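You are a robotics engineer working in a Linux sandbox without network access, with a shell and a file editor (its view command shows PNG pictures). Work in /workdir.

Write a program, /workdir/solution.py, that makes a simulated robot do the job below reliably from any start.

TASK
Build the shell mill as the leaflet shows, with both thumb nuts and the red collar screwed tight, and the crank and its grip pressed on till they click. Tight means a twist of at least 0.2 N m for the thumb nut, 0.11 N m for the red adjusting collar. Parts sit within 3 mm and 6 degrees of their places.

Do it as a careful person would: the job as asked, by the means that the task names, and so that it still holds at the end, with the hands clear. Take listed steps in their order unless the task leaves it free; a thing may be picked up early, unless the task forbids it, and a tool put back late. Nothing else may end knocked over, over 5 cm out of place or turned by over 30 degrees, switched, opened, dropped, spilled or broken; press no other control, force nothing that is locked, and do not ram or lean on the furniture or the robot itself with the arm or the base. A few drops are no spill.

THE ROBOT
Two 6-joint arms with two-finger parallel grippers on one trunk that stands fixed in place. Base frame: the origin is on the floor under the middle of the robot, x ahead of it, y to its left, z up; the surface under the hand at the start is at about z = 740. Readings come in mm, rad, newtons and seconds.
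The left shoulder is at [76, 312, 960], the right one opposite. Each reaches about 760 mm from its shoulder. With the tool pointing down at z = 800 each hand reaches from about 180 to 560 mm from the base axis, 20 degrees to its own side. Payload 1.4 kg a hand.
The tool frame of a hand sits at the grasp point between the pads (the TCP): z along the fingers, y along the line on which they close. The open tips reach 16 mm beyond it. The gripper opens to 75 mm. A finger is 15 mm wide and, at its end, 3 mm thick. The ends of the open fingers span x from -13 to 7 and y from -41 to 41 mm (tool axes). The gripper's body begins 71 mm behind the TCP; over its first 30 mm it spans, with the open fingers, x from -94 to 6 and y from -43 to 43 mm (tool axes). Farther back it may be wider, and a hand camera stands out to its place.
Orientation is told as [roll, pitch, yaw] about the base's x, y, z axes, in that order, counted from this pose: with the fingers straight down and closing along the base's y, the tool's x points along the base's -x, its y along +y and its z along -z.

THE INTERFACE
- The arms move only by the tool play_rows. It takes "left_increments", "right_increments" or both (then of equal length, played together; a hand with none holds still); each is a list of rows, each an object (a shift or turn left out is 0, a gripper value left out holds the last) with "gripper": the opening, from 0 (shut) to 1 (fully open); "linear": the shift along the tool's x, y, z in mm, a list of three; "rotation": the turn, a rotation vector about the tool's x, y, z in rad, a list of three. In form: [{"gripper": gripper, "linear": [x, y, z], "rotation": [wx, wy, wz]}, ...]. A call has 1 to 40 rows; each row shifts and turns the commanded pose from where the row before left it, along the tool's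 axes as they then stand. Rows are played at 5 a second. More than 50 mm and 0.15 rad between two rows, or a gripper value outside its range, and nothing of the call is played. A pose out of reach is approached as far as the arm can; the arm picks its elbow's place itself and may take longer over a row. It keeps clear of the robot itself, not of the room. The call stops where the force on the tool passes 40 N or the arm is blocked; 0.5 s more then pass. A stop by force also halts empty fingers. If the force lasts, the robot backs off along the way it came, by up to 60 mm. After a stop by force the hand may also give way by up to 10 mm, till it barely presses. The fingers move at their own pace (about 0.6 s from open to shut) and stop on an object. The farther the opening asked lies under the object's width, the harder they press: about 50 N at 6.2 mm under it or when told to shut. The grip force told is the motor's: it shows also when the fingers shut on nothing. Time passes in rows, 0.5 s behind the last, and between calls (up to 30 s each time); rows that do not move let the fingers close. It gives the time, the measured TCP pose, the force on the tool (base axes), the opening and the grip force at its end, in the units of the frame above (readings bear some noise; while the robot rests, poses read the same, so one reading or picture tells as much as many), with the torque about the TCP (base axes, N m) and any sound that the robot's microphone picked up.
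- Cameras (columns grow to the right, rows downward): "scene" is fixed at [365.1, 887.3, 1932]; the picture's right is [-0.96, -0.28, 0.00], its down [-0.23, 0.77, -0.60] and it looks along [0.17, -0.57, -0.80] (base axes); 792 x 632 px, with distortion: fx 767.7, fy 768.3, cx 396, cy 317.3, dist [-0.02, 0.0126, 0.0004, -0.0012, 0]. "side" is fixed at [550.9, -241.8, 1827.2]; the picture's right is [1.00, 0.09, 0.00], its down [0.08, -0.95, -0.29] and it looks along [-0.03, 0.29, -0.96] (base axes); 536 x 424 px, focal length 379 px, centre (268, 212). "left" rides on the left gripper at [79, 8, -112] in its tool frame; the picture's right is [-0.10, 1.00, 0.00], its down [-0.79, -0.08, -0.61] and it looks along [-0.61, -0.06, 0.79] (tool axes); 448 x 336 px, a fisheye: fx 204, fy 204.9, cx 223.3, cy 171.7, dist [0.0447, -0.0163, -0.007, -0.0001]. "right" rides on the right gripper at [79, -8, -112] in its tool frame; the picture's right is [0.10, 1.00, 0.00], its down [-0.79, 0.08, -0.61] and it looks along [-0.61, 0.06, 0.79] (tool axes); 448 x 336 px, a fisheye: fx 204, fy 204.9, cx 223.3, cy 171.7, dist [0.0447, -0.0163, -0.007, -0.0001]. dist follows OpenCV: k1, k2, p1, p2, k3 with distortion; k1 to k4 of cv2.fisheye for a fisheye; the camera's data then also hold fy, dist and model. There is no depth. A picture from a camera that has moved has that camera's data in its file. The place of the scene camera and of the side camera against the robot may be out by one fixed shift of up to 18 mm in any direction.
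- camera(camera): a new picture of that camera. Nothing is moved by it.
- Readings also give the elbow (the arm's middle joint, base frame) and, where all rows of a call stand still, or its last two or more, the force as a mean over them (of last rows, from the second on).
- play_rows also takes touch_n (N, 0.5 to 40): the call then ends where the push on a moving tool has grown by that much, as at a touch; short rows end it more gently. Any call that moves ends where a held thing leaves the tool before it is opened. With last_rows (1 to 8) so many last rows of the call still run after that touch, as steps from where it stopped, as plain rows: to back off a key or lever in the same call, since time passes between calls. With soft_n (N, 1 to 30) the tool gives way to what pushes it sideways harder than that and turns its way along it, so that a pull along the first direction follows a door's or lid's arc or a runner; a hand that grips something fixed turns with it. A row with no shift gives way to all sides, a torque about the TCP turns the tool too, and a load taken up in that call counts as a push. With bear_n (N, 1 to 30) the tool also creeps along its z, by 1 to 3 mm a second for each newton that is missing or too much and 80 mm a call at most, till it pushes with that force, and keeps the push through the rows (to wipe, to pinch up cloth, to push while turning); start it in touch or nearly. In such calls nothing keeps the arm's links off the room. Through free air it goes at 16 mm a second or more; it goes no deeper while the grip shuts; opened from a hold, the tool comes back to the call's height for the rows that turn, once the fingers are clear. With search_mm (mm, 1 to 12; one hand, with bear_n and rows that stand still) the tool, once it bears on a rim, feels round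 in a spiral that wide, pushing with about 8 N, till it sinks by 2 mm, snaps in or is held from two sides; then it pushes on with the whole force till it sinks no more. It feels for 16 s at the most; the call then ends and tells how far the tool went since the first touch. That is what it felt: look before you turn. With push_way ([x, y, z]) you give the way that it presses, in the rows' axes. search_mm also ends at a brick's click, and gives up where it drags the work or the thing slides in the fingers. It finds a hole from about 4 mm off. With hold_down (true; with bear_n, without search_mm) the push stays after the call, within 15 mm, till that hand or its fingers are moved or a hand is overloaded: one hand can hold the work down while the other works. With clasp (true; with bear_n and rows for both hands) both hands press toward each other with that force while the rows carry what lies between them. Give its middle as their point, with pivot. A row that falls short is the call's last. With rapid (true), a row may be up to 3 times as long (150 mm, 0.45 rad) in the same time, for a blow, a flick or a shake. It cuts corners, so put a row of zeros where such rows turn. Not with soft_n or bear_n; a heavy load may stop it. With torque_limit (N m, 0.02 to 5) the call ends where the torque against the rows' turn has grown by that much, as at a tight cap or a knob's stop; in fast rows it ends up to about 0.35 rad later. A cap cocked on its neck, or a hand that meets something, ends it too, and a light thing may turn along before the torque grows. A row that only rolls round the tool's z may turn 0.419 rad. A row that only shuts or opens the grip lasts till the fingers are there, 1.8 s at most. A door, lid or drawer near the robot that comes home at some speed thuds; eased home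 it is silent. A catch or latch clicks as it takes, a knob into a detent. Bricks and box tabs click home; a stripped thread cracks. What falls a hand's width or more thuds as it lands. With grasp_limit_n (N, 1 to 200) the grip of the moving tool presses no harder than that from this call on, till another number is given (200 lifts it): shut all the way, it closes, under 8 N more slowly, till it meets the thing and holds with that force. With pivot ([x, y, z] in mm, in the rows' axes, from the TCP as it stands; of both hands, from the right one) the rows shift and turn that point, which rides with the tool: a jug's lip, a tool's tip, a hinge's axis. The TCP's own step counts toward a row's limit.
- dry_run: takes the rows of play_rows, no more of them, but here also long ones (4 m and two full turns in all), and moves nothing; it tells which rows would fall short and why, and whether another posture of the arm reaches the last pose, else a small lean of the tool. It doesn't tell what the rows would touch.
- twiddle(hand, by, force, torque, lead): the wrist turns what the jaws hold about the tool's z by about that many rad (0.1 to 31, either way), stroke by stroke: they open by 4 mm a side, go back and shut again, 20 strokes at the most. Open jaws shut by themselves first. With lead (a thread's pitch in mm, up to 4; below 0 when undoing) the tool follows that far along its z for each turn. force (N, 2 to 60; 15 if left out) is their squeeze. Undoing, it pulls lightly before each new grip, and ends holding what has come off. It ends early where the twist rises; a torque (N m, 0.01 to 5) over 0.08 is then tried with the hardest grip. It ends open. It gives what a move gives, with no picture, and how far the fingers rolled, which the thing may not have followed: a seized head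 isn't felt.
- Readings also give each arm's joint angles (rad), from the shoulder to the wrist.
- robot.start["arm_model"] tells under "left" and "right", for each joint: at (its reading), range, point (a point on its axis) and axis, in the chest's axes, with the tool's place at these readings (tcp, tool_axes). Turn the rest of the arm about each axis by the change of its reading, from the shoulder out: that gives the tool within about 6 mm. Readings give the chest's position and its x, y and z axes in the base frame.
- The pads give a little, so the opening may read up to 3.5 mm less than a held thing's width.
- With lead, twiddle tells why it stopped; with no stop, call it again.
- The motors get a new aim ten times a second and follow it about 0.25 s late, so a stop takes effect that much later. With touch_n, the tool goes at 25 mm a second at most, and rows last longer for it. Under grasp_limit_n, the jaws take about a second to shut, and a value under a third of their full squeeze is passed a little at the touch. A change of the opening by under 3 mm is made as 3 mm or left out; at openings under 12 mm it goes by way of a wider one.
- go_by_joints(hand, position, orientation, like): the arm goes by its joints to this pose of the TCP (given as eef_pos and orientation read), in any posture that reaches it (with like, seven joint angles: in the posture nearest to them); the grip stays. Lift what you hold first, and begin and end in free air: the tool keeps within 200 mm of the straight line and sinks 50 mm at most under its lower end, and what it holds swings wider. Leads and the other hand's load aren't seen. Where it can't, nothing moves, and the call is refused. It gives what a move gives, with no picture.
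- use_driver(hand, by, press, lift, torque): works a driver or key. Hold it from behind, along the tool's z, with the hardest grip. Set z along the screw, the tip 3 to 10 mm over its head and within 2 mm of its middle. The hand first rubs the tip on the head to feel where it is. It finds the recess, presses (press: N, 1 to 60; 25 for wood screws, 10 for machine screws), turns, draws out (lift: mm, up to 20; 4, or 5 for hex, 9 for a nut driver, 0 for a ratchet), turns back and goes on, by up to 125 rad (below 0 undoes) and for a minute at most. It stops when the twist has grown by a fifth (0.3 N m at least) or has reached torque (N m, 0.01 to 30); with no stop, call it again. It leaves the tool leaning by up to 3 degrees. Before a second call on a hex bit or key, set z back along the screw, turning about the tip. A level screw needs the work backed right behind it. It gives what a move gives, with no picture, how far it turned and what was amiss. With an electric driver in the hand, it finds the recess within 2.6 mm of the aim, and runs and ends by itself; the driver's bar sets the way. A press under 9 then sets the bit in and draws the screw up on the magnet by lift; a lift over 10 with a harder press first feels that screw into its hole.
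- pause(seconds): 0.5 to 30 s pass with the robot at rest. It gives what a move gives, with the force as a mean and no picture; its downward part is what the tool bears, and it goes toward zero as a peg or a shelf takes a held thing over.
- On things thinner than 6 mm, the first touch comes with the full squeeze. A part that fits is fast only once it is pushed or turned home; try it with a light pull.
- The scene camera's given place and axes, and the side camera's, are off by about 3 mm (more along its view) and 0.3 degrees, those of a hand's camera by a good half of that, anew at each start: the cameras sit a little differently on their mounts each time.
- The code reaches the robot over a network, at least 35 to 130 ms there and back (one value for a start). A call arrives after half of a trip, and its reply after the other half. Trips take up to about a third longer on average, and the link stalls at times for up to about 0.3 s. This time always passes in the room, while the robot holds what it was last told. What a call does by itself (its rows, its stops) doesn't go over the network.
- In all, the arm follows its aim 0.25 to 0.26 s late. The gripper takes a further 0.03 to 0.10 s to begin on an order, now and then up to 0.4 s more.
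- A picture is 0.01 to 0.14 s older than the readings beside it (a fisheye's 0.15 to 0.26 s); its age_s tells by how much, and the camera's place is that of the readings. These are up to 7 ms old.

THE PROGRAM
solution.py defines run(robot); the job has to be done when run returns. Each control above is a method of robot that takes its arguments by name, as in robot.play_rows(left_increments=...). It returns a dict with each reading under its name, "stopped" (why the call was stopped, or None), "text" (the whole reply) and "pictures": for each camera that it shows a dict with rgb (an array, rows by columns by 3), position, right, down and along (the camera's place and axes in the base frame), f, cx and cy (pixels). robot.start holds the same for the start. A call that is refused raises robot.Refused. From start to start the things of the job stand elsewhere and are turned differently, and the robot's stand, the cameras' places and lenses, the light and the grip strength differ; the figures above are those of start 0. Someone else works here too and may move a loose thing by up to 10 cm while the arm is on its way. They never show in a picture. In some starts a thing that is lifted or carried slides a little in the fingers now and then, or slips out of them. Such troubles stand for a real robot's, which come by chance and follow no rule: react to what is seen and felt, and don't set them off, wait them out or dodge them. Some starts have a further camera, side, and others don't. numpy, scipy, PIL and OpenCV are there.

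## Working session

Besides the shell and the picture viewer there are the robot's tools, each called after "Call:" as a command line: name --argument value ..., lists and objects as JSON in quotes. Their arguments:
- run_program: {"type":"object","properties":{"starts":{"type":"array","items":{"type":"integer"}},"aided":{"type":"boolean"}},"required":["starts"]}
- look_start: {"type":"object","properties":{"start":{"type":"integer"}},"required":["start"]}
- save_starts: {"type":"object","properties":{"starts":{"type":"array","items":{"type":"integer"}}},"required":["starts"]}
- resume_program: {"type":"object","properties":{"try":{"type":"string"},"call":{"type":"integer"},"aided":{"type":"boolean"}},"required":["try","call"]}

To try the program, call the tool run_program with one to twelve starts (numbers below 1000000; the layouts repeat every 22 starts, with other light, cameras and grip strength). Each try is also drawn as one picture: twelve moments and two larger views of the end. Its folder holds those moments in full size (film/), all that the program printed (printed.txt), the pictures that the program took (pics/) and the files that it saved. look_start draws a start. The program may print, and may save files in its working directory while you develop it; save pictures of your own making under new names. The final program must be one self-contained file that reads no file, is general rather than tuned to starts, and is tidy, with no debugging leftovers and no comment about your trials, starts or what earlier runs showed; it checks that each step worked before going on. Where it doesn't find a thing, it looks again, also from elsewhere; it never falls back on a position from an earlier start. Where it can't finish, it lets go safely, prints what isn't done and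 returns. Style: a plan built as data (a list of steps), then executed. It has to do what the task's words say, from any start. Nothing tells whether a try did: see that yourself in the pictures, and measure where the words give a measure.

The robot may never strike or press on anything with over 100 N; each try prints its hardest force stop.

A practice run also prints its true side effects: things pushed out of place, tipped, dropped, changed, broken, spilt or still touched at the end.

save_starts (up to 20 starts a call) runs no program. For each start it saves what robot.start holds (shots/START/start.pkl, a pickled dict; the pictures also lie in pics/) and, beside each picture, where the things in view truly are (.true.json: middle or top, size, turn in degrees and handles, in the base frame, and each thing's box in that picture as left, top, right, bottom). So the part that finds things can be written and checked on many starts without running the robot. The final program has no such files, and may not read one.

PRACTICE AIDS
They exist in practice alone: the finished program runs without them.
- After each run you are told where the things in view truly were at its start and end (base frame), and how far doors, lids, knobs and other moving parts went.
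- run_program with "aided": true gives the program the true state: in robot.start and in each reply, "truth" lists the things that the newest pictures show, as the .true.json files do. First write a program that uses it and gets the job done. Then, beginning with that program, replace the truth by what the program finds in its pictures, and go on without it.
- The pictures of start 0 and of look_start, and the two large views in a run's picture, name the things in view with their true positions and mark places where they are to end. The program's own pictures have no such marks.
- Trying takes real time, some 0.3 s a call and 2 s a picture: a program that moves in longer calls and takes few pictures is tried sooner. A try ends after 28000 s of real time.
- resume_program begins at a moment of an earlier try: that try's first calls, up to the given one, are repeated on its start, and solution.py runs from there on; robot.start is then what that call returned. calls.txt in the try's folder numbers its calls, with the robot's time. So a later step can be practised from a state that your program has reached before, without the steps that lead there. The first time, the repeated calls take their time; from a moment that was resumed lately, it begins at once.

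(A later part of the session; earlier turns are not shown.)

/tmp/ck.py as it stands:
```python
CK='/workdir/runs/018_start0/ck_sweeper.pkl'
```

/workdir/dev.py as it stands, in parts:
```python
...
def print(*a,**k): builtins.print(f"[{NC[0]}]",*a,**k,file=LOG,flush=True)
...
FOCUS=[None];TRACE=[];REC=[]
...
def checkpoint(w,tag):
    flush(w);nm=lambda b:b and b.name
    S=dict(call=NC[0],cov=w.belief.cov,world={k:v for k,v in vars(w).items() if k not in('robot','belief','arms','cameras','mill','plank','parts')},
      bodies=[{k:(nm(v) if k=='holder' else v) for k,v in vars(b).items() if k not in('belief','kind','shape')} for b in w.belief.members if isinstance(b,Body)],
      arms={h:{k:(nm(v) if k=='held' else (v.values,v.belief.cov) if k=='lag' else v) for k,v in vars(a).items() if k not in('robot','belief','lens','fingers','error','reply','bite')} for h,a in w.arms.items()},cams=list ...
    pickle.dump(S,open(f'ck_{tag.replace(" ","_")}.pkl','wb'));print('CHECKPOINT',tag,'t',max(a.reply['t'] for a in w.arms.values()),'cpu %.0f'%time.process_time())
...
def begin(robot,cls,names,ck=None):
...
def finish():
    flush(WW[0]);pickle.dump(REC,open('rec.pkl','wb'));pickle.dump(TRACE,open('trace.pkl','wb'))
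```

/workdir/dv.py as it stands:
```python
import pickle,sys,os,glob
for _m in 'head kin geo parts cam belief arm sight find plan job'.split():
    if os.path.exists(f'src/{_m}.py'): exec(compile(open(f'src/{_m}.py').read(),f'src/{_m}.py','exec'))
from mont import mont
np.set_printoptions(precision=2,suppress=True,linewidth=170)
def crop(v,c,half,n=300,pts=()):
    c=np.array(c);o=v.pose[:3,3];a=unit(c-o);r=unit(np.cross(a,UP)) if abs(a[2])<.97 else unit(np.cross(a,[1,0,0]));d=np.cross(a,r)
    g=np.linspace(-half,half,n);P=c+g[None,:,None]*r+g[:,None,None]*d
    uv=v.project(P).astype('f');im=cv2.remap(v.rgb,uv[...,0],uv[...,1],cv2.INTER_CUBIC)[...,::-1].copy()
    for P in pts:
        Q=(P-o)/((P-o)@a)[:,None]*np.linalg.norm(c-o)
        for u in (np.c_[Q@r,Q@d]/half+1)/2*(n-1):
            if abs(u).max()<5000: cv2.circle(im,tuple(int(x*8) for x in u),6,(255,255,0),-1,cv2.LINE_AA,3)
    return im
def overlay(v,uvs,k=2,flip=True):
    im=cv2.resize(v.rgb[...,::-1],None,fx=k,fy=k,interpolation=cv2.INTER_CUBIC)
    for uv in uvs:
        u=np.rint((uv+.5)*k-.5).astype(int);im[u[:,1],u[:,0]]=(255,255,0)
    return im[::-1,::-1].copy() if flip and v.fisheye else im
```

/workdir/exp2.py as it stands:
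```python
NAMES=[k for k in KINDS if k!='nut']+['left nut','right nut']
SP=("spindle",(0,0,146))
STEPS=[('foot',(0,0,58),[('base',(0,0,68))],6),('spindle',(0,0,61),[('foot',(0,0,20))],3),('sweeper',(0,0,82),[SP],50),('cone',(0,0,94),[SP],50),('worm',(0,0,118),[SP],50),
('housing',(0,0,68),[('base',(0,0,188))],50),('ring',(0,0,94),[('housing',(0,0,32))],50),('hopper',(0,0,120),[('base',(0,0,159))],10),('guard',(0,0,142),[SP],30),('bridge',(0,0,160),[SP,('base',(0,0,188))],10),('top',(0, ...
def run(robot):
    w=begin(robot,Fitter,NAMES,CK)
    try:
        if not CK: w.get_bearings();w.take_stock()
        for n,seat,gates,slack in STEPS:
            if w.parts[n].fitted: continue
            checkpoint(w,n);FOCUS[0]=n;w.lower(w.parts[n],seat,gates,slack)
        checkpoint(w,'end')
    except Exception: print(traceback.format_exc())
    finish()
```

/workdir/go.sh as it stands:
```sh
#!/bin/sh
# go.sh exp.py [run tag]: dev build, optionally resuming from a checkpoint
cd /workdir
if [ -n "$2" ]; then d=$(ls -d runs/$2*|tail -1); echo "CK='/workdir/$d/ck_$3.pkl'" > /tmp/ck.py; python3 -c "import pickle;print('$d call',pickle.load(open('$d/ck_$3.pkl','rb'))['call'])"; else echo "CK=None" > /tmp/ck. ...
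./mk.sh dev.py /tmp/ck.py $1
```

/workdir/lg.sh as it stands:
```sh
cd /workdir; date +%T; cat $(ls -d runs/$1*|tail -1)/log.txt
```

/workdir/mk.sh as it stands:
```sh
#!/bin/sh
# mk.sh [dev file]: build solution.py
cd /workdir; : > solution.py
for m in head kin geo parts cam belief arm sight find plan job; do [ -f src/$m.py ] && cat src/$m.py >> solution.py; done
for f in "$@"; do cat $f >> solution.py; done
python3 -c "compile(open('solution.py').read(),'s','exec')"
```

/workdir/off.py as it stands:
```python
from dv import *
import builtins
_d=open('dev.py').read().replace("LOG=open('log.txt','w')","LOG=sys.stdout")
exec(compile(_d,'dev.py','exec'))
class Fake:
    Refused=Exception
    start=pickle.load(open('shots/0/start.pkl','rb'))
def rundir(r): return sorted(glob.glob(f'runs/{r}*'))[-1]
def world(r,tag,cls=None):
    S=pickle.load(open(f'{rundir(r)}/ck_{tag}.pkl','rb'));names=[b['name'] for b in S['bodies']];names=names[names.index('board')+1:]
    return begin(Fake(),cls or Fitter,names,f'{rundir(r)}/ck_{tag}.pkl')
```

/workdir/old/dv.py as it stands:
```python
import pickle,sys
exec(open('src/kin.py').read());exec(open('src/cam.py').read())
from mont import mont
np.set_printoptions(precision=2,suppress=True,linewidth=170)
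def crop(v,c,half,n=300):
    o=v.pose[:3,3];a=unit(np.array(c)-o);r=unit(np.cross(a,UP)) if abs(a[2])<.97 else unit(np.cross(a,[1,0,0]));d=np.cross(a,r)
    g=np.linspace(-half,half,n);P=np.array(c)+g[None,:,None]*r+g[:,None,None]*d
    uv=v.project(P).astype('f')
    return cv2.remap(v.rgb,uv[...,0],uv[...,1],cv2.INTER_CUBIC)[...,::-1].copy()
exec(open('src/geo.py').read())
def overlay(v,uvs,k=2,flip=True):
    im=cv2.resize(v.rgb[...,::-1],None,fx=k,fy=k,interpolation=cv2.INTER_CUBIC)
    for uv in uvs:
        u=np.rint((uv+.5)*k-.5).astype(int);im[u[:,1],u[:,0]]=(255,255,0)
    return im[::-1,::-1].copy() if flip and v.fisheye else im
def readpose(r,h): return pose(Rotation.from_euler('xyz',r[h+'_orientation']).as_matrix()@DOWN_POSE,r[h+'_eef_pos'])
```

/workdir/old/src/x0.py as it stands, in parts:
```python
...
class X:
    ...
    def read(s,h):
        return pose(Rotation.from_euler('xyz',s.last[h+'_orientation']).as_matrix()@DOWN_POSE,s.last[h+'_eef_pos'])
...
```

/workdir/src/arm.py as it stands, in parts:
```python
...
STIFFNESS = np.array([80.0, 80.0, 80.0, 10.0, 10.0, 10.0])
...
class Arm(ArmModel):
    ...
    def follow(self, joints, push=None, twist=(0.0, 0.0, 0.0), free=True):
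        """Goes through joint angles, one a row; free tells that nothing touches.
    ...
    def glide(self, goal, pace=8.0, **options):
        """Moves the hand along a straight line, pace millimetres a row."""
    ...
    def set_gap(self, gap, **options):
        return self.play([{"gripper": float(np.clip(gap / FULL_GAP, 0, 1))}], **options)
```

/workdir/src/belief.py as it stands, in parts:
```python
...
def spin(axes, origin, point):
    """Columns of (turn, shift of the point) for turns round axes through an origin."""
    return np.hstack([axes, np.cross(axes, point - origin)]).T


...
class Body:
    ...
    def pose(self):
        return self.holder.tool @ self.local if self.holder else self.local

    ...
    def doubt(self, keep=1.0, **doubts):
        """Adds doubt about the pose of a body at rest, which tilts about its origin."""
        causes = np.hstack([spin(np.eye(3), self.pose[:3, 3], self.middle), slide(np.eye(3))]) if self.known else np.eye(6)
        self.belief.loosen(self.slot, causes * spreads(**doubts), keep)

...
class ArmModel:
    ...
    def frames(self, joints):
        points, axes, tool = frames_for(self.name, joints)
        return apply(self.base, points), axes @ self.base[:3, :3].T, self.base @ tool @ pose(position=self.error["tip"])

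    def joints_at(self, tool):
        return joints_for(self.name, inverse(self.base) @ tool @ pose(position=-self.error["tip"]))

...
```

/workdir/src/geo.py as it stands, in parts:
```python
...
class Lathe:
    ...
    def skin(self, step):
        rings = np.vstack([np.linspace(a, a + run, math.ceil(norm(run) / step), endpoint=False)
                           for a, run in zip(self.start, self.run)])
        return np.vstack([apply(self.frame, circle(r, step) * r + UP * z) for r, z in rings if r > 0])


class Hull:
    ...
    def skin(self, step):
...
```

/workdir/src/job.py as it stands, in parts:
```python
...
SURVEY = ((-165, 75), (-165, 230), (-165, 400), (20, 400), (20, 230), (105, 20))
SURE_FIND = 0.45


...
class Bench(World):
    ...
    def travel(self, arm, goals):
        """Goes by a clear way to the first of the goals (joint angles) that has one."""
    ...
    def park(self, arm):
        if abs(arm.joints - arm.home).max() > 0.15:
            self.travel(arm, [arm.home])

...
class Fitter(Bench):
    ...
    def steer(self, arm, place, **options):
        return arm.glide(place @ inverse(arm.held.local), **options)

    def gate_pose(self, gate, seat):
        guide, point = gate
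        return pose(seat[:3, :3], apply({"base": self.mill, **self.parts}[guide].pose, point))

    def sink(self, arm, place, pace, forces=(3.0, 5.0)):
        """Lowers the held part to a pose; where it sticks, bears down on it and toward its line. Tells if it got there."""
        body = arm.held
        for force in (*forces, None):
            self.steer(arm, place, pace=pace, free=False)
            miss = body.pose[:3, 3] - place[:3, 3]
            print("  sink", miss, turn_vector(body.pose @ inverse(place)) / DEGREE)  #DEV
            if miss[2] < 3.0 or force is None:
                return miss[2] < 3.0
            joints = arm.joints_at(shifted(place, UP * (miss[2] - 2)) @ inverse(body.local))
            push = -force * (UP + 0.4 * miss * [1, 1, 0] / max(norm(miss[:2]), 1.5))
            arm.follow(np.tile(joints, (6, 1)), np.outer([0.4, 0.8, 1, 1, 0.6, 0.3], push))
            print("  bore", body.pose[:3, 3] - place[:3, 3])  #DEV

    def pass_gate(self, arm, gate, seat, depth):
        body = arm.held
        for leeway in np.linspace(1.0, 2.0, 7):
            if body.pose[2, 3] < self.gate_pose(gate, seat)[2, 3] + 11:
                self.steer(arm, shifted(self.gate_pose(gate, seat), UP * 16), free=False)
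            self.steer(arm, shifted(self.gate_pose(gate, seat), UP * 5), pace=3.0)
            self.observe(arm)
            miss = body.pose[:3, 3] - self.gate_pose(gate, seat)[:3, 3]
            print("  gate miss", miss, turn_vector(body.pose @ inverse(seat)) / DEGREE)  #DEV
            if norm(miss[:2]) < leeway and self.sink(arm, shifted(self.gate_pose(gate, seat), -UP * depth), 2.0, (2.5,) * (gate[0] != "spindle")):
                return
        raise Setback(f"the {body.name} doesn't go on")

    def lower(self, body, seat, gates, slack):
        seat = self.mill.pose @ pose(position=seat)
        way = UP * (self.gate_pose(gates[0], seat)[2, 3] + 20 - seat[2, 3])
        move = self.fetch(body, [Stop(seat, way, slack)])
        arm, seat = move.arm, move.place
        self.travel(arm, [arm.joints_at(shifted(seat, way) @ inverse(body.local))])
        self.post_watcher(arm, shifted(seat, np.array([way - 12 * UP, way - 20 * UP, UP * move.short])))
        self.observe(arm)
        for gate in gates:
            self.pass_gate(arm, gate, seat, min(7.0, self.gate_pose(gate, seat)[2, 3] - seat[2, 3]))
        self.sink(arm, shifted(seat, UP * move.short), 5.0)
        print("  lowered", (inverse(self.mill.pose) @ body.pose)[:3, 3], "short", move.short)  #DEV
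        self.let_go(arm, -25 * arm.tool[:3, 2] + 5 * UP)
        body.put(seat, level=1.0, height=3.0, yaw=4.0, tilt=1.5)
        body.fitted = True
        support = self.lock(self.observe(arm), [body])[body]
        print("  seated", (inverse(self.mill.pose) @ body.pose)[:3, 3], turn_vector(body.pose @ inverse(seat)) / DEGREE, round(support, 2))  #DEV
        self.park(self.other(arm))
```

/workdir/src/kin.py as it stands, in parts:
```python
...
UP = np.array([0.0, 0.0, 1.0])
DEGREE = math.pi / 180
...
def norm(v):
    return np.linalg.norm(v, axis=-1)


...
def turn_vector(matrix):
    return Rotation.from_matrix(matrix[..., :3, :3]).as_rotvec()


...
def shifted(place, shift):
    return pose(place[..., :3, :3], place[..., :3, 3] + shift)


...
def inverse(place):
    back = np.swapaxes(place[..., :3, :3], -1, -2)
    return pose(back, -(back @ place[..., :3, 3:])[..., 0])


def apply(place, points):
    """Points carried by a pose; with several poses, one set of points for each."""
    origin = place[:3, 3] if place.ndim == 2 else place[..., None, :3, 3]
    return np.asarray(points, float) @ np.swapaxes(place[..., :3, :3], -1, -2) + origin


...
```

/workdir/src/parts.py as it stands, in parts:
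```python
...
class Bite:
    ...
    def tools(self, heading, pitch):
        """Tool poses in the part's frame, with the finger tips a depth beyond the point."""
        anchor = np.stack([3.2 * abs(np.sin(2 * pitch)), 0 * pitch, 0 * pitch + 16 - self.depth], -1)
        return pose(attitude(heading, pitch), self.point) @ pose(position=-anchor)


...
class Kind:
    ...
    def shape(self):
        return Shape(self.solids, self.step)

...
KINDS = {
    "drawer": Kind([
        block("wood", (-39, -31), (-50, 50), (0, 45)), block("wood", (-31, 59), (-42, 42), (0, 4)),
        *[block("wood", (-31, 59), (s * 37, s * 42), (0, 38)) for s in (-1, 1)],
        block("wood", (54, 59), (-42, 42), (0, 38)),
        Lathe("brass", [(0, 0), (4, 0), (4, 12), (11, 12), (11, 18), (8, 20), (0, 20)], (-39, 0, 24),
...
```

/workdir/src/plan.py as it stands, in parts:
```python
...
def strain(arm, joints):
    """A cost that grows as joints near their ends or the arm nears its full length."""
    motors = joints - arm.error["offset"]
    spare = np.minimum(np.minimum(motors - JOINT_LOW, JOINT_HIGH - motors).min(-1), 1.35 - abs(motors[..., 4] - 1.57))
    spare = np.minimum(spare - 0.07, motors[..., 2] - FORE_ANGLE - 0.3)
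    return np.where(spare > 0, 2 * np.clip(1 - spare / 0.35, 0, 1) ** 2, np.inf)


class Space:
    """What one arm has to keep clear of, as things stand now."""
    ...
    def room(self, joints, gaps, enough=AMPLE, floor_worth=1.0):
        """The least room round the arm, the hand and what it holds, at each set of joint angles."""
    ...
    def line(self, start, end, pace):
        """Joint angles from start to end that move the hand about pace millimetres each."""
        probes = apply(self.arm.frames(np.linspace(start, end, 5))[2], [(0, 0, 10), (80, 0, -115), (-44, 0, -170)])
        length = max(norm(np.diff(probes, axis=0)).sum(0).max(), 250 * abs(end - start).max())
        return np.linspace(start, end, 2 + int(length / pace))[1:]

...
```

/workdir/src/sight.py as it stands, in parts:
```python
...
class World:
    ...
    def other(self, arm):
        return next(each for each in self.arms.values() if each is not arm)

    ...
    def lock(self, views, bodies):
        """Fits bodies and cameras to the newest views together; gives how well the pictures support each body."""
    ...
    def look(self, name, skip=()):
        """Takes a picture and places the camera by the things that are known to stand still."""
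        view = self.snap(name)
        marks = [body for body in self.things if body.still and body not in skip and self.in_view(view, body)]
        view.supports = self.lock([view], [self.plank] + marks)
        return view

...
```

```bash
cd /workdir && python3 - <<'E'
s=open('src/job.py').read()
a=s.index('    def sink(self');b=s.index('    def pass_gate')
s=s[:a]+'''    def descend(self, arm, place, pace):
        """Lowers the held part toward a pose in short stages, till it is there or sticks; gives by how much it misses."""
        body = arm.held
        drop = body.pose[2, 3] - place[2, 3]
        for left in np.linspace(drop, 0, 2 + int(abs(drop) / STAGE))[1:]:
            self.steer(arm, shifted(place, UP * left), pace=pace, free=False)
            if body.pose[2, 3] - place[2, 3] > left + 4:
                break
        return body.pose[:3, 3] - place[:3, 3]

    def sink(self, arm, place, pace, forces=(2.5, 2.5, 4.0)):
        """Lowers the held part to a pose; where it sticks, bears down on it and toward its line. Tells if it got there."""
        body = arm.held
        for force in (*forces, None):
            miss = self.descend(arm, place, pace)
            print("  sink", miss, turn_vector(body.pose @ inverse(place)) / DEGREE)  #DEV
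            if miss[2] < 3.5 or force is None:
                return miss[2] < 3.5
            joints = arm.joints_at(shifted(place, UP * (miss[2] - 2)) @ inverse(body.local))
            push = -force * (UP + 0.4 * miss * [1, 1, 0] / max(norm(miss[:2]), 1.5))
            arm.follow(np.tile(joints, (6, 1)), np.outer([0.4, 0.8, 1, 1, 0.6, 0.3], push))
            print("  bore", body.pose[:3, 3] - place[:3, 3])  #DEV

'''+s[b:]
s=s.replace('''        way = UP * (self.gate_pose(gates[0], seat)[2, 3] + 20 - seat[2, 3])
''','''        first = self.gate_pose(gates[0], seat)[2, 3] - seat[2, 3]
        others = np.vstack([apply(inverse(seat) @ thing.pose, thing.shape.skin) for thing in self.things if thing is not body])
        under = KDTree(body.shape.skin[:, :2]).query(others[:, :2], distance_upper_bound=8)[0] < 8
        under |= norm(others[:, :2]) < 8
        way = UP * max(first + 20, others[under, 2].max() + 14)
''')
s=s.replace("np.array([way - 12 * UP, way - 20 * UP, UP * move.short])","np.outer([first + 8, first, move.short], UP)")
s=s.replace("SURE_FIND = 0.45","SURE_FIND = 0.45\nSTAGE = 15.0")
open('src/job.py','w').write(s)
s=open('exp2.py').read()
s=s.replace("('bridge',(0,0,20))],6)]","('bridge',(0,0,20))],6),\n('left nut',(0,58,180),[('base',(0,58,188))],0),('right nut',(0,-58,180),[('base',(0,-58,188))],0),('collar',(0,0,178),[('spindle',(0,0,127))],0)]")
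s=s.replace("except Exception: print(traceback.format_exc())","except Exception: print(traceback.format_exc());checkpoint(w,'fail')")
open('exp2.py','w').write(s)
E
./go.sh exp2.py 019 hopper
```

```text
runs/019_start0 call 289
```

Call:
resume_program --try "019_start0" --call 289 --aided true

```text
start 0: the program ran to its end; ended at 782 s after 240 calls; force stops 0; side effects: none; picture: runs/020_start0/film.png
truly, at the start (base frame, mm): meal drawer middle [550.0, -130.0, 771.0], turned -90.0 degrees; brass foot bush middle [332.0, -1.0, 759.0], turned -8.0 degrees; mill spindle middle [580.0, 195.0, 822.0], turned -90.0 degrees; orange sweeper middle [342.0, -148.0, 755.0], turned 129.0 degrees; cone burr middle [452.0, 273.0, 761.0], turned 81.0 degrees; feed worm middle [347.0, -246.0, 761.0], turned 78.0 degrees; burr housing middle [590.0, 310.0, 765.0], turned -90.0 degrees; ring burr middle [415.0, -260.0, 762.0], turned -90.0 degrees; green hopper middle [549.0, -320.0, 769.0], turned -5.0 degrees; finger guard middle [465.0, 354.0, 756.0], turned 121.0 degrees; mill bridge middle [619.0, 468.0, 759.0], turned -82.0 degrees; white top bush middle [543.0, 197.0, 760.0], turned 46.0 degrees; burr brush middle [540.0, 420.0, 794.0], turned -90.0 degrees; thumb nut middle [386.0, 66.0, 756.0], turned 133.0 degrees; thumb nut middle [351.0, 212.0, 756.0], turned 139.0 degrees; red adjusting collar middle [363.0, 410.0, 760.0], turned -59.0 degrees
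truly, at the end (base frame, mm): meal drawer middle [550.0, -130.0, 771.0], turned -90.0 degrees; mill spindle middle [555.0, 50.0, 883.0], turned -92.0 degrees; orange sweeper middle [555.0, 50.0, 837.0], turned 99.0 degrees; feed worm middle [555.0, 50.0, 879.0], turned 143.0 degrees; burr housing middle [555.0, 50.0, 833.0], turned -90.0 degrees; ring burr middle [556.0, 50.0, 856.0], turned -49.0 degrees; green hopper middle [555.0, 51.0, 889.0], turned 90.0 degrees; finger guard middle [554.0, 50.0, 899.0], turned 90.0 degrees; mill bridge middle [555.0, 51.0, 919.0], turned -90.0 degrees; burr brush middle [540.0, 420.0, 794.0], turned -90.0 degrees; thumb nut middle [555.0, 108.0, 933.0], turned 137.0 degrees; thumb nut middle [555.0, -8.0, 933.0], turned 122.0 degrees; red adjusting collar middle [555.0, 51.0, 936.0], turned -113.0 degrees; mill crank middle [365.0, -60.0, 760.0], turned -7.0 degrees; wooden crank grip middle [381.0, -373.0, 766.0], turned -132.0 degrees; mill stand middle [542.0, 50.0, 842.0], turned -90.0 degrees
```

```bash
cd /workdir && ./lg.sh | grep -v "route\|grasp miss\|confirm" | cut -c1-150
```

```text
02:00:03
[289] CHECKPOINT hopper t 445.8 cpu 1
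[292]   move right (0, -58.0, 32) from [  -6. -371.   20.] h-15 p55 to [  0.  -0. 120.] h80 p55 short 0.0 cpu 0.1
[299]   gap 19.6 21 49.8
[301]   track 0.69 slid 0.8 0.3
[306]   track 0.70 slid 0.4 0.1
[306]   spindle 0.48 [ -2.13   1.47 207.3 ]
[309]   track 0.67 slid 0.1 0.2
[309]   spindle 0.61 [ -3.59   0.83 207.28]
[309]   gate miss [ 1.2   1.83 10.5 ] [ 0.45 -0.48  0.13]
[313]   track 0.66 slid 0.1 0.1
[313]   spindle 0.53 [  4.04  -0.52 207.22]
[313]   gate miss [ 0.54 -0.13  2.19] [-0.18  0.23 -0.08]
[314]   sink [0.55 0.66 5.32] [ 0.28 -0.41  0.1 ]
[315]   bore [-0.77 -2.43 -3.69]
[316]   sink [ 0.47 -0.08 -1.28] [-0.18  0.22 -0.04]
[318]   sink [-0.91  1.45 16.13] [0.47 0.45 0.04]
[319]   bore [ 0.06 -0.99 12.07]
[320]   sink [-0.28 -0.07 -0.03] [-0.15  0.54 -0.07]
[320]   lowered [ -0.28  -0.07 119.97] short 0.0
[324]   spindle 0.50 [  1.2    0.62 207.31]
[324]   seated [  1.15   0.62 119.57] [-0.06  0.12 -0.3 ] 0.57
[325] CHECKPOINT guard t 500.4 cpu 3
[328]   move left (0, 0, 11.5) from [-90. 305.   7.] h1 p50 to [  0.   0. 142.] h-30 p50 short 0.0 cpu 0.7
[335]   gap 14.3 16 50.0
[337]   track 0.54 slid 0.9 0.1
[342]   track 0.53 slid 0.4 0.1
[342]   spindle 0.40 [  0.58  -0.28 207.36]
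[345]   track 0.52 slid 0.1 0.2
[345]   spindle 0.38 [  0.44  -0.23 207.32]
[345]   gate miss [ 0.73 -0.34  3.91] [-0.01  0.1  -0.17]
[346]   sink [ 0.48 -0.55  3.04] [-0.23 -0.09  0.02]
[351]   sink [ 1.43 -0.59  2.73] [-0.17 -0.32  0.04]
[351]   lowered [  1.43  -0.59 144.73] short 0.0
[355]   spindle 0.47 [  0.36  -0.48 207.32]
[355]   seated [  0.14   0.13 144.26] [ 0.64 -0.6   0.49] 0.52
[356] CHECKPOINT bridge t 546.7 cpu 4
[359]   move left (0, 0, 18.5) from [ 64. 419.   9.] h-22 p47 to [  0.   0. 160.] h-30 p45 short 0.0 cpu 0.3
[368]   gap 24.1 24 50.4
[370]   track 0.59 slid 0.8 0.6
[374]   track 0.52 slid 1.1 0.7
[374]   spindle 0.49 [  0.44  -0.34 207.35]
[377]   track 0.56 slid 0.2 0.5
[377]   spindle 0.43 [  0.76  -0.11 207.36]
[377]   gate miss [-1.29 -1.02  4.52] [-0.05  0.53  0.28]
[381]   track 0.58 slid 0.1 0.2
[381]   spindle 0.48 [  0.34  -0.4  207.36]
[381]   gate miss [1.1  0.65 6.31] [ 0.01 -0.18  0.17]
[385]   track 0.58 slid 0.1 0.2
[385]   spindle 0.48 [  0.01  -0.72 207.36]
[385]   gate miss [0.6  0.73 4.08] [-0.1  -0.09  0.21]
[386]   sink [ 0.38  0.8  -0.05] [ 0.2  -0.15 -0.04]
[389]   track 0.59 slid 0.2 0.1
[389]   spindle 0.45 [  0.38  -0.12 207.3 ]
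[389]   gate miss [-1.25  0.3   5.37] [ 0.06  0.16 -0.12]
[393]   track 0.62 slid 0.1 0.1
[393]   spindle 0.50 [  0.23  -0.74 207.3 ]
[393]   gate miss [-0.36 -0.83  7.97] [-0.13 -0.01 -0.2 ]
[394]   sink [ 1.43 -0.4   3.25] [-0.14 -0.59 -0.11]
[396]   sink [ 1.34 -0.42  6.32] [-0.13 -0.47 -0.09]
[397]   bore [ 0.89 -0.19  1.01]
[398]   sink [ 1.06 -0.43  1.74] [-0.05 -0.33 -0.04]
[398]   lowered [  1.06  -0.43 161.74] short 0.0
[402]   spindle 0.39 [  0.88  -0.8  207.34]
[402]   seated [  0.9   -0.48 160.23] [-0.26 -1.    0.1 ] 0.54
[403] CHECKPOINT top t 602.5 cpu 7
[406]   move left (0, 0, 19.7) from [-11. 147.  11.] h-8 p45 to [  0.   0. 166.] h-40 p45 short 0.0 cpu 0.7
[413]   gap 22.4 24 50.3
[415]   track 0.61 slid 0.5 0.7
[419]   track 0.47 slid 0.3 0.1
[419]   spindle 0.35 [  0.8   -1.19 207.35]
[422]   track 0.41 slid 0.1 0.1
[422]   spindle 0.43 [  3.43  -3.93 207.28]
[422]   gate miss [-1.8   2.75  4.13] [-0.03 -0.25 -0.2 ]
[426]   track 0.46 slid 0.3 0.1
[426]   spindle 0.31 [  3.13  -3.58 207.26]
[426]   gate miss [-0.59  0.58  6.57] [0.04 0.12 0.15]
[427]   sink [0.12 0.13 3.93] [-0.12 -0.27  0.02]
[431]   track 0.48 slid 0.1 0.1
[431]   spindle 0.37 [  2.78  -2.97 207.28]
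[431]   gate miss [ 0.74 -0.56  8.25] [-0.1  -0.26  0.01]
[433]   sink [-0.29  0.07  0.47] [-0.05 -0.2  -0.01]
[436]   track 0.45 slid 0.1 0.0
[436]   spindle 0.00 [  0.    0.  207.3]
[436]   gate miss [-0.12 -0.65  6.55] [ 0.05 -0.33 -0.27]
[437]   sink [ 0.6   0.06 -1.38] [ 0.11 -0.07  0.02]
[438]   sink [ 0.8  -0.78  2.67] [-0.17 -0.32 -0.09]
[438]   lowered [  0.8   -0.78 168.67] short 0.0
[442]   spindle 0.65 [ -0.06  -0.02 207.31]
[442]   seated [  0.31  -0.01 166.53] [ 0.26 -0.24  0.  ] 0.65
[443] CHECKPOINT left nut t 654.8 cpu 9
[446]   move left (0, 0, 9.5) from [-169.   16.    7.] h-29 p50 to [  0.  58. 180.] h-20 p50 short 0.0 cpu 0.6
[453]   gap 24.8 27.6 49.6
[455]   track 0.35 slid 0.9 0.1
[459]   track 0.53 slid 0.3 0.3
[459]   spindle 0.56 [  0.48   0.26 207.32]
[462]   track 0.57 slid 0.1 0.3
[462]   spindle 0.53 [  0.52   0.2  207.3 ]
[462]   gate miss [0.25 0.1  3.99] [ 0.01 -0.25  0.21]
[463]   sink [ 1.32 -0.96  5.75] [-0.3  -0.58 -0.02]
[464]   bore [-0.11 -0.02 -1.17]
[465]   sink [-0.11 -0.18 -0.92] [0.02 0.1  0.02]
[466]   sink [-0.08 -0.3  -0.04] [ 0.05  0.09 -0.14]
[466]   lowered [ -0.08  57.7  179.96] short 0.0
[470]   spindle 0.47 [  0.71  -0.01 207.31]
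[470]   seated [  0.07  57.85 178.28] [-0.02 -0.    0.  ] 0.64
[471] CHECKPOINT right nut t 693.5 cpu 11
[474]   move right (0, 0, 9.5) from [-204.  162.    7.] h57 p45 to [  0. -58. 180.] h40 p45 short 0.0 cpu 0.4
[484]   gap 26.6 27.6 49.5
[486]   track 0.49 slid 0.5 0.2
[490]   track 0.45 slid 0.3 0.1
[490]   spindle 0.52 [  0.38  -0.54 207.3 ]
[493]   track 0.50 slid 0.2 0.1
[493]   spindle 0.48 [ -0.45   1.07 207.3 ]
[493]   gate miss [-0.15 -0.07  3.64] [ 0.11  0.08 -0.28]
[494]   sink [0.49 0.79 3.9 ] [ 0.3  -0.28  0.06]
[495]   bore [-0.32 -0.59 -3.2 ]
[496]   sink [-0.24 -0.09 -1.33] [-0.11  0.35  0.01]
[497]   sink [ 0.02 -0.27 -0.36] [ 0.   -0.01 -0.07]
[497]   lowered [  0.02 -58.27 179.64] short 0.0
[501]   spindle 0.50 [  1.    -0.51 207.3 ]
[501]   seated [  0.47 -58.43 178.5 ] [-0.33 -0.07 -0.  ] 0.61
[502] CHECKPOINT collar t 740.7 cpu 12
[505]   move left (0, 0, 12) from [-192.  361.   11.] h14 p45 to [  0.   0. 178.] h-40 p45 short 0.0 cpu 0.4
[512]   gap 36.0 38 49.9
[514]   track 0.67 slid 0.3 0.5
[519]   track 0.67 slid 0.5 0.4
[519]   spindle 0.46 [  0.88  -0.74 207.32]
[522]   track 0.71 slid 0.0 0.2
[522]   spindle 0.00 [  0.    0.  207.3]
[522]   gate miss [-0.15 -0.43  3.52] [-0.41  0.01  0.1 ]
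[523]   sink [ 0.53 -0.2  -0.27] [-0.14 -0.03  0.17]
[524]   sink [ 0.63 -0.28  2.1 ] [-0.18 -0.27 -0.01]
[524]   lowered [  0.63  -0.28 180.1 ] short 0.0
[528]   spindle 0.48 [  0.29  -1.01 207.3 ]
[528]   seated [  0.32   0.22 176.63] [-0.   -0.05  0.  ] 0.77
[529] CHECKPOINT end t 781.8 cpu 13
```

```bash
cd /workdir && python3 sh.py 020 461-462,469-470,527-528 30 440 2; cat > t4.py <<'E'
from off import *
w=world('020','end')
base=w.mill.pose[:3,3].copy();print(base,[a.error['stand'] for a in w.arms.values()],[a.error['offset'] for a in w.arms.values()])
H=np.arange(-180,181,10)
for sh in ((0,0),(0,50),(-50,-50),(-50,50)):
  for t in w.things: t.local=shifted(t.local,np.array([*sh,0]))
  for n in ('left nut','right nut','collar'):
    b=w.parts[n];bite=b.kind.bites[0];out=[]
    for a in w.arms.values():
      S=Space(w,a,[b],[w.other(a).home])
      for p in (0,20,30,40,50,60,75):
        T=pose(position=b.pose[:3,3])@bite.tools(np.radians(H),np.radians(H*0+p));J=a.joints_at(T);ok=strain(a,J)<9
        if ok.any(): ok[ok]=S.room(J[ok],bite.width+10)>3
        runs=[list(g) for k,g in itertools.groupby(range(len(H)),lambda i:ok[i]) if k]
        if runs: out.append(f"{a.name[0]}{p}:"+','.join(f"{H[r[0]]}..{H[r[-1]]}" for r in runs))
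    print(sh,n,*out)
  for t in w.things: t.local=shifted(t.local,-np.array([*sh,0]))
E
python3 t4.py
```

```text
[529] [566.   51.5 749. ] [array([-17.6 ,  -0.52,   4.6 ]), array([20.75, -0.15, -1.51])] [array([-0.  ,  0.01,  0.  , -0.11,  0.02,  0.02]), array([-0.01,  0.01,  0.  ,  0.04, -0.02,  0.  ])]
[529] (0, 0) left nut l30:-40..0 l40:-70..30 l50:-80..40 l60:-80..20 l75:-80..20 r50:10..70 r60:0..20,70..70 r75:-10..20
[529] (0, 0) right nut l40:-50..-10 l50:-70..10 l60:-70..-70,-20..20 l75:-20..30 r40:-10..70 r50:-20..80 r60:-20..90 r75:-20..90
[529] (0, 0) collar l40:-60..10 l50:-80..20 l60:-80..30 l75:-80..-80,-20..20 r40:20..60 r50:-10..80 r60:-20..90 r75:-20..20,80..100
[529] (0, 50) left nut l30:-50..20 l40:-70..40 l50:-80..50 l60:-80..20 l75:-70..20 r60:10..20,70..70 r75:0..20
[529] (0, 50) right nut l40:-60..10 l50:-80..20 l60:-70..-70,-20..30 l75:-20..40 r40:10..60 r50:-10..80 r60:-20..90 r75:-20..100
[529] (0, 50) collar l30:-40..0 l40:-70..30 l50:-80..40 l60:-80..40 l75:-80..-80,-20..20 r50:10..70 r60:0..80 r75:-20..20,80..90
[529] (-50, -50) left nut l30:-70..20 l40:-90..30 l50:-90..40 l60:-90..20 l75:-80..20 r30:40..40 r40:0..80 r50:-20..90 r60:-20..20,70..70,100..100 r75:-20..20
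[529] (-50, -50) right nut l40:-70..-10 l50:-80..10 l60:-70..-70,-20..20 l75:-20..20 r20:-20..80 r30:-40..100 r40:-40..100 r50:-40..100 r60:-20..100 r75:-20..90
[529] (-50, -50) collar l30:-50..-10 l40:-80..10 l50:-90..20 l60:-90..30 l75:-90..-80,-20..20 r30:-10..80 r40:-20..90 r50:-30..100 r60:-30..100 r75:-20..20,80..100
[529] (-50, 50) left nut l20:-60..30 l30:-80..50 l40:-80..50 l50:-90..50 l60:-90..20 l75:-70..20 r50:20..70 r60:0..20,70..70 r75:-10..20
[529] (-50, 50) right nut l30:-70..10 l40:-90..30 l50:-90..30 l60:-70..-70,-20..40 l75:-20..40 r30:20..60 r40:-10..90 r50:-20..100 r60:-20..100 r75:-20..100
[529] (-50, 50) collar l20:-50..0 l30:-80..30 l40:-90..40 l50:-90..40 l60:-90..50 l75:-80..-80,-20..20 r40:20..70 r50:0..90 r60:-10..100 r75:-20..20,80..100
```

View /workdir/v/a.jpg

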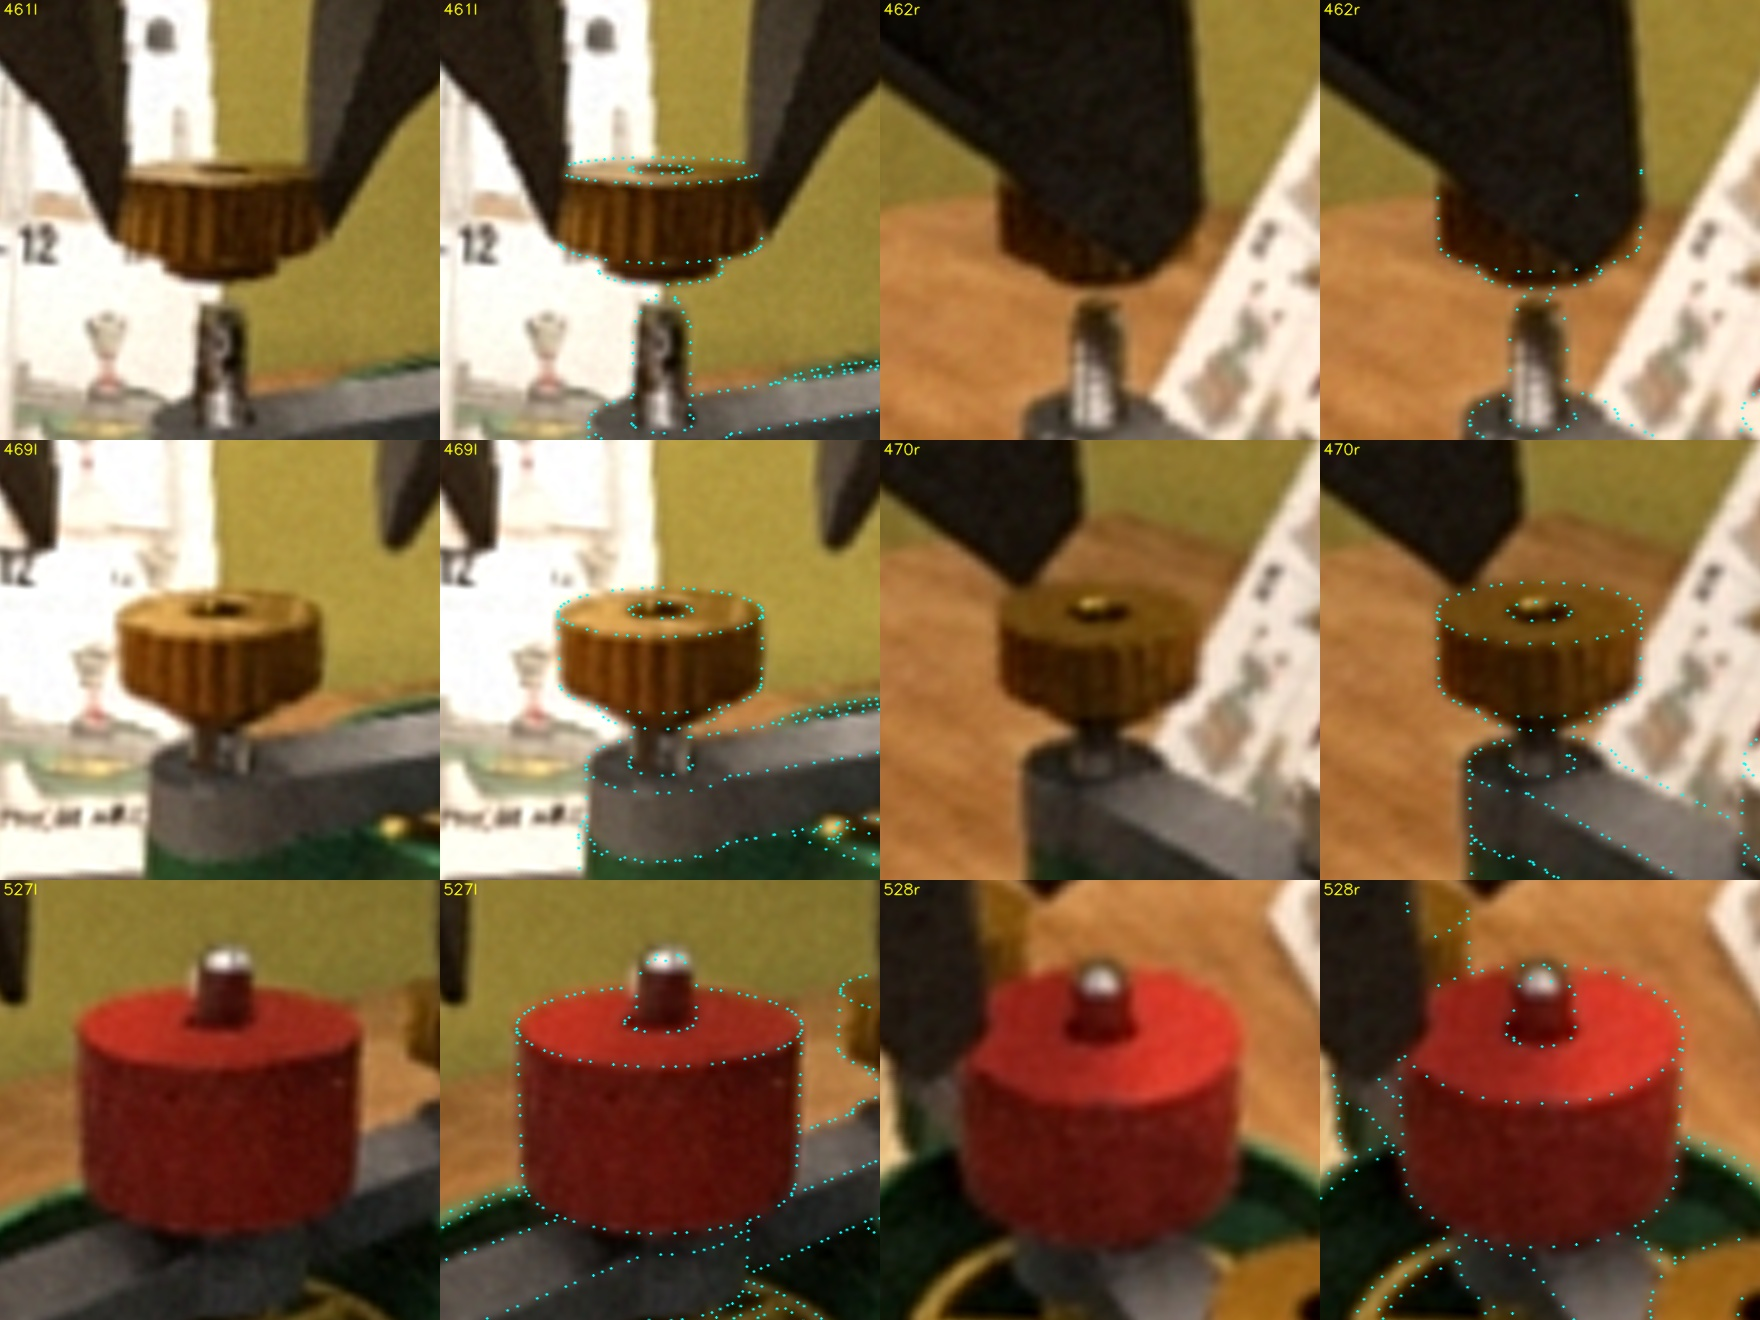

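```bash
cd /workdir && cat > exp3.py <<'E'
NAMES=[k for k in KINDS if k!='nut']+['left nut','right nut']
def wrench(a,J,c):
    P,A,T=a.frames(a.joints);L=spin(A,P,c);L[3:]/=1000
    return np.linalg.solve(L.T,STIFFNESS*(J-a.joints))
def screw(w,n,hand,h0,h1,F,forces):
    b=w.parts[n];a=w.arms[hand];bite=b.kind.bites[0];FOCUS[0]=n
    w.park(w.other(a));a.set_gap(bite.width+10)
    tool=lambda h:pose(position=b.pose[:3,3])@bite.tools(np.radians(h),np.radians(np.array(h)*0+50))
    w.travel(a,[a.joints_at(shifted(tool(h0),UP*25))]);w.look(hand);a.glide(tool(h0),4)
    tight=0
    for k in range(22):
        f=F if not tight else forces[tight-1]
        a.set_gap(0,grasp_limit_n=f);print(n,'stroke',k,'gap',a.gap,a.reply[hand+'_finger_force'],'miss',a.tool[:3,3]-tool(h0)[:3,3])
        hs=np.linspace(h0,h1,5) if not tight else h0-np.array([0,3,6,9,13,20]);hit=0
        for u,v in zip(hs,hs[1:]):
            J=a.joints_at(tool(np.linspace(u,v,9)[1:]));a.follow(J,free=False)
            W=wrench(a,J[-1],b.middle);r=turn_vector(a.tool@inverse(tool(v)))/DEGREE
            if k<2 or r[2]>1.2 or tight: print('   ',round(v),a.tool[:3,3]-tool(v)[:3,3],r,'W',W,'T',a.reply[hand+'_wrist_torque'][2],a.gap)
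            hit+=r[2]>1.6
            if hit>1 and not tight: break
        a.set_gap(bite.width+10)
        a.follow(a.joints_at(tool(np.linspace(v,h0,14))))
        if k%3==2 or hit>1:
            V=w.look(hand);b.doubt(height=2);s=w.lock([V],[b])[b];print('  z',b.pose[2,3]-749,s)
        if hit>1 or tight: tight+=1
        if tight>len(forces): break
    a.glide(shifted(a.tool,UP*30))
def run(robot):
    w=begin(robot,Fitter,NAMES,CK)
    try:
        screw(w,'left nut','left',25,-70,12,[12,18,25]);checkpoint(w,'n1')
        screw(w,'right nut','right',75,-15,12,[12,18,25,35,200]);checkpoint(w,'n2')
        screw(w,'collar','left',15,-70,8,[8,12,18]);checkpoint(w,'end')
    except Exception: print(traceback.format_exc());checkpoint(w,'fail')
    finish()
E
./go.sh exp3.py 020 end
```

```text
runs/020_start0 call 529
```

Call:
resume_program --try "020_start0" --call 529 --aided true

```text
start 0: the program ran to its end; ended at 1935 s after 500 calls; force stops 0; side effects: none; picture: runs/021_start0/film.png
truly, at the start (base frame, mm): meal drawer middle [550.0, -130.0, 771.0], turned -90.0 degrees; brass foot bush middle [332.0, -1.0, 759.0], turned -8.0 degrees; mill spindle middle [580.0, 195.0, 822.0], turned -90.0 degrees; orange sweeper middle [342.0, -148.0, 755.0], turned 129.0 degrees; cone burr middle [452.0, 273.0, 761.0], turned 81.0 degrees; feed worm middle [347.0, -246.0, 761.0], turned 78.0 degrees; burr housing middle [590.0, 310.0, 765.0], turned -90.0 degrees; ring burr middle [415.0, -260.0, 762.0], turned -90.0 degrees; green hopper middle [549.0, -320.0, 769.0], turned -5.0 degrees; finger guard middle [465.0, 354.0, 756.0], turned 121.0 degrees; mill bridge middle [619.0, 468.0, 759.0], turned -82.0 degrees; white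 top bush middle [543.0, 197.0, 760.0], turned 46.0 degrees; burr brush middle [540.0, 420.0, 794.0], turned -90.0 degrees; thumb nut middle [386.0, 66.0, 756.0], turned 133.0 degrees; thumb nut middle [351.0, 212.0, 756.0], turned 139.0 degrees; red adjusting collar middle [363.0, 410.0, 760.0], turned -59.0 degrees
truly, at the end (base frame, mm): meal drawer middle [550.0, -130.0, 771.0], turned -90.0 degrees; mill spindle middle [555.0, 50.0, 883.0], turned -92.0 degrees; cone burr middle [555.0, 50.0, 855.0], turned 85.0 degrees; feed worm middle [555.0, 51.0, 879.0], turned 143.0 degrees; burr housing middle [555.0, 50.0, 833.0], turned -90.0 degrees; ring burr middle [556.0, 50.0, 856.0], turned -49.0 degrees; green hopper middle [555.0, 50.0, 889.0], turned 90.0 degrees; finger guard middle [554.0, 50.0, 899.0], turned 90.0 degrees; mill bridge middle [555.0, 50.0, 919.0], turned -91.0 degrees; white top bush middle [555.0, 50.0, 926.0], turned 16.0 degrees; burr brush middle [540.0, 420.0, 794.0], turned -90.0 degrees; thumb nut middle [555.0, 108.0, 927.0], turned -47.0 degrees; thumb nut middle [555.0, -8.0, 927.0], turned -37.0 degrees; red adjusting collar middle [555.0, 50.0, 932.0], turned -115.0 degrees; mill crank middle [365.0, -60.0, 760.0], turned -7.0 degrees; wooden crank grip middle [381.0, -373.0, 766.0], turned -132.0 degrees
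```

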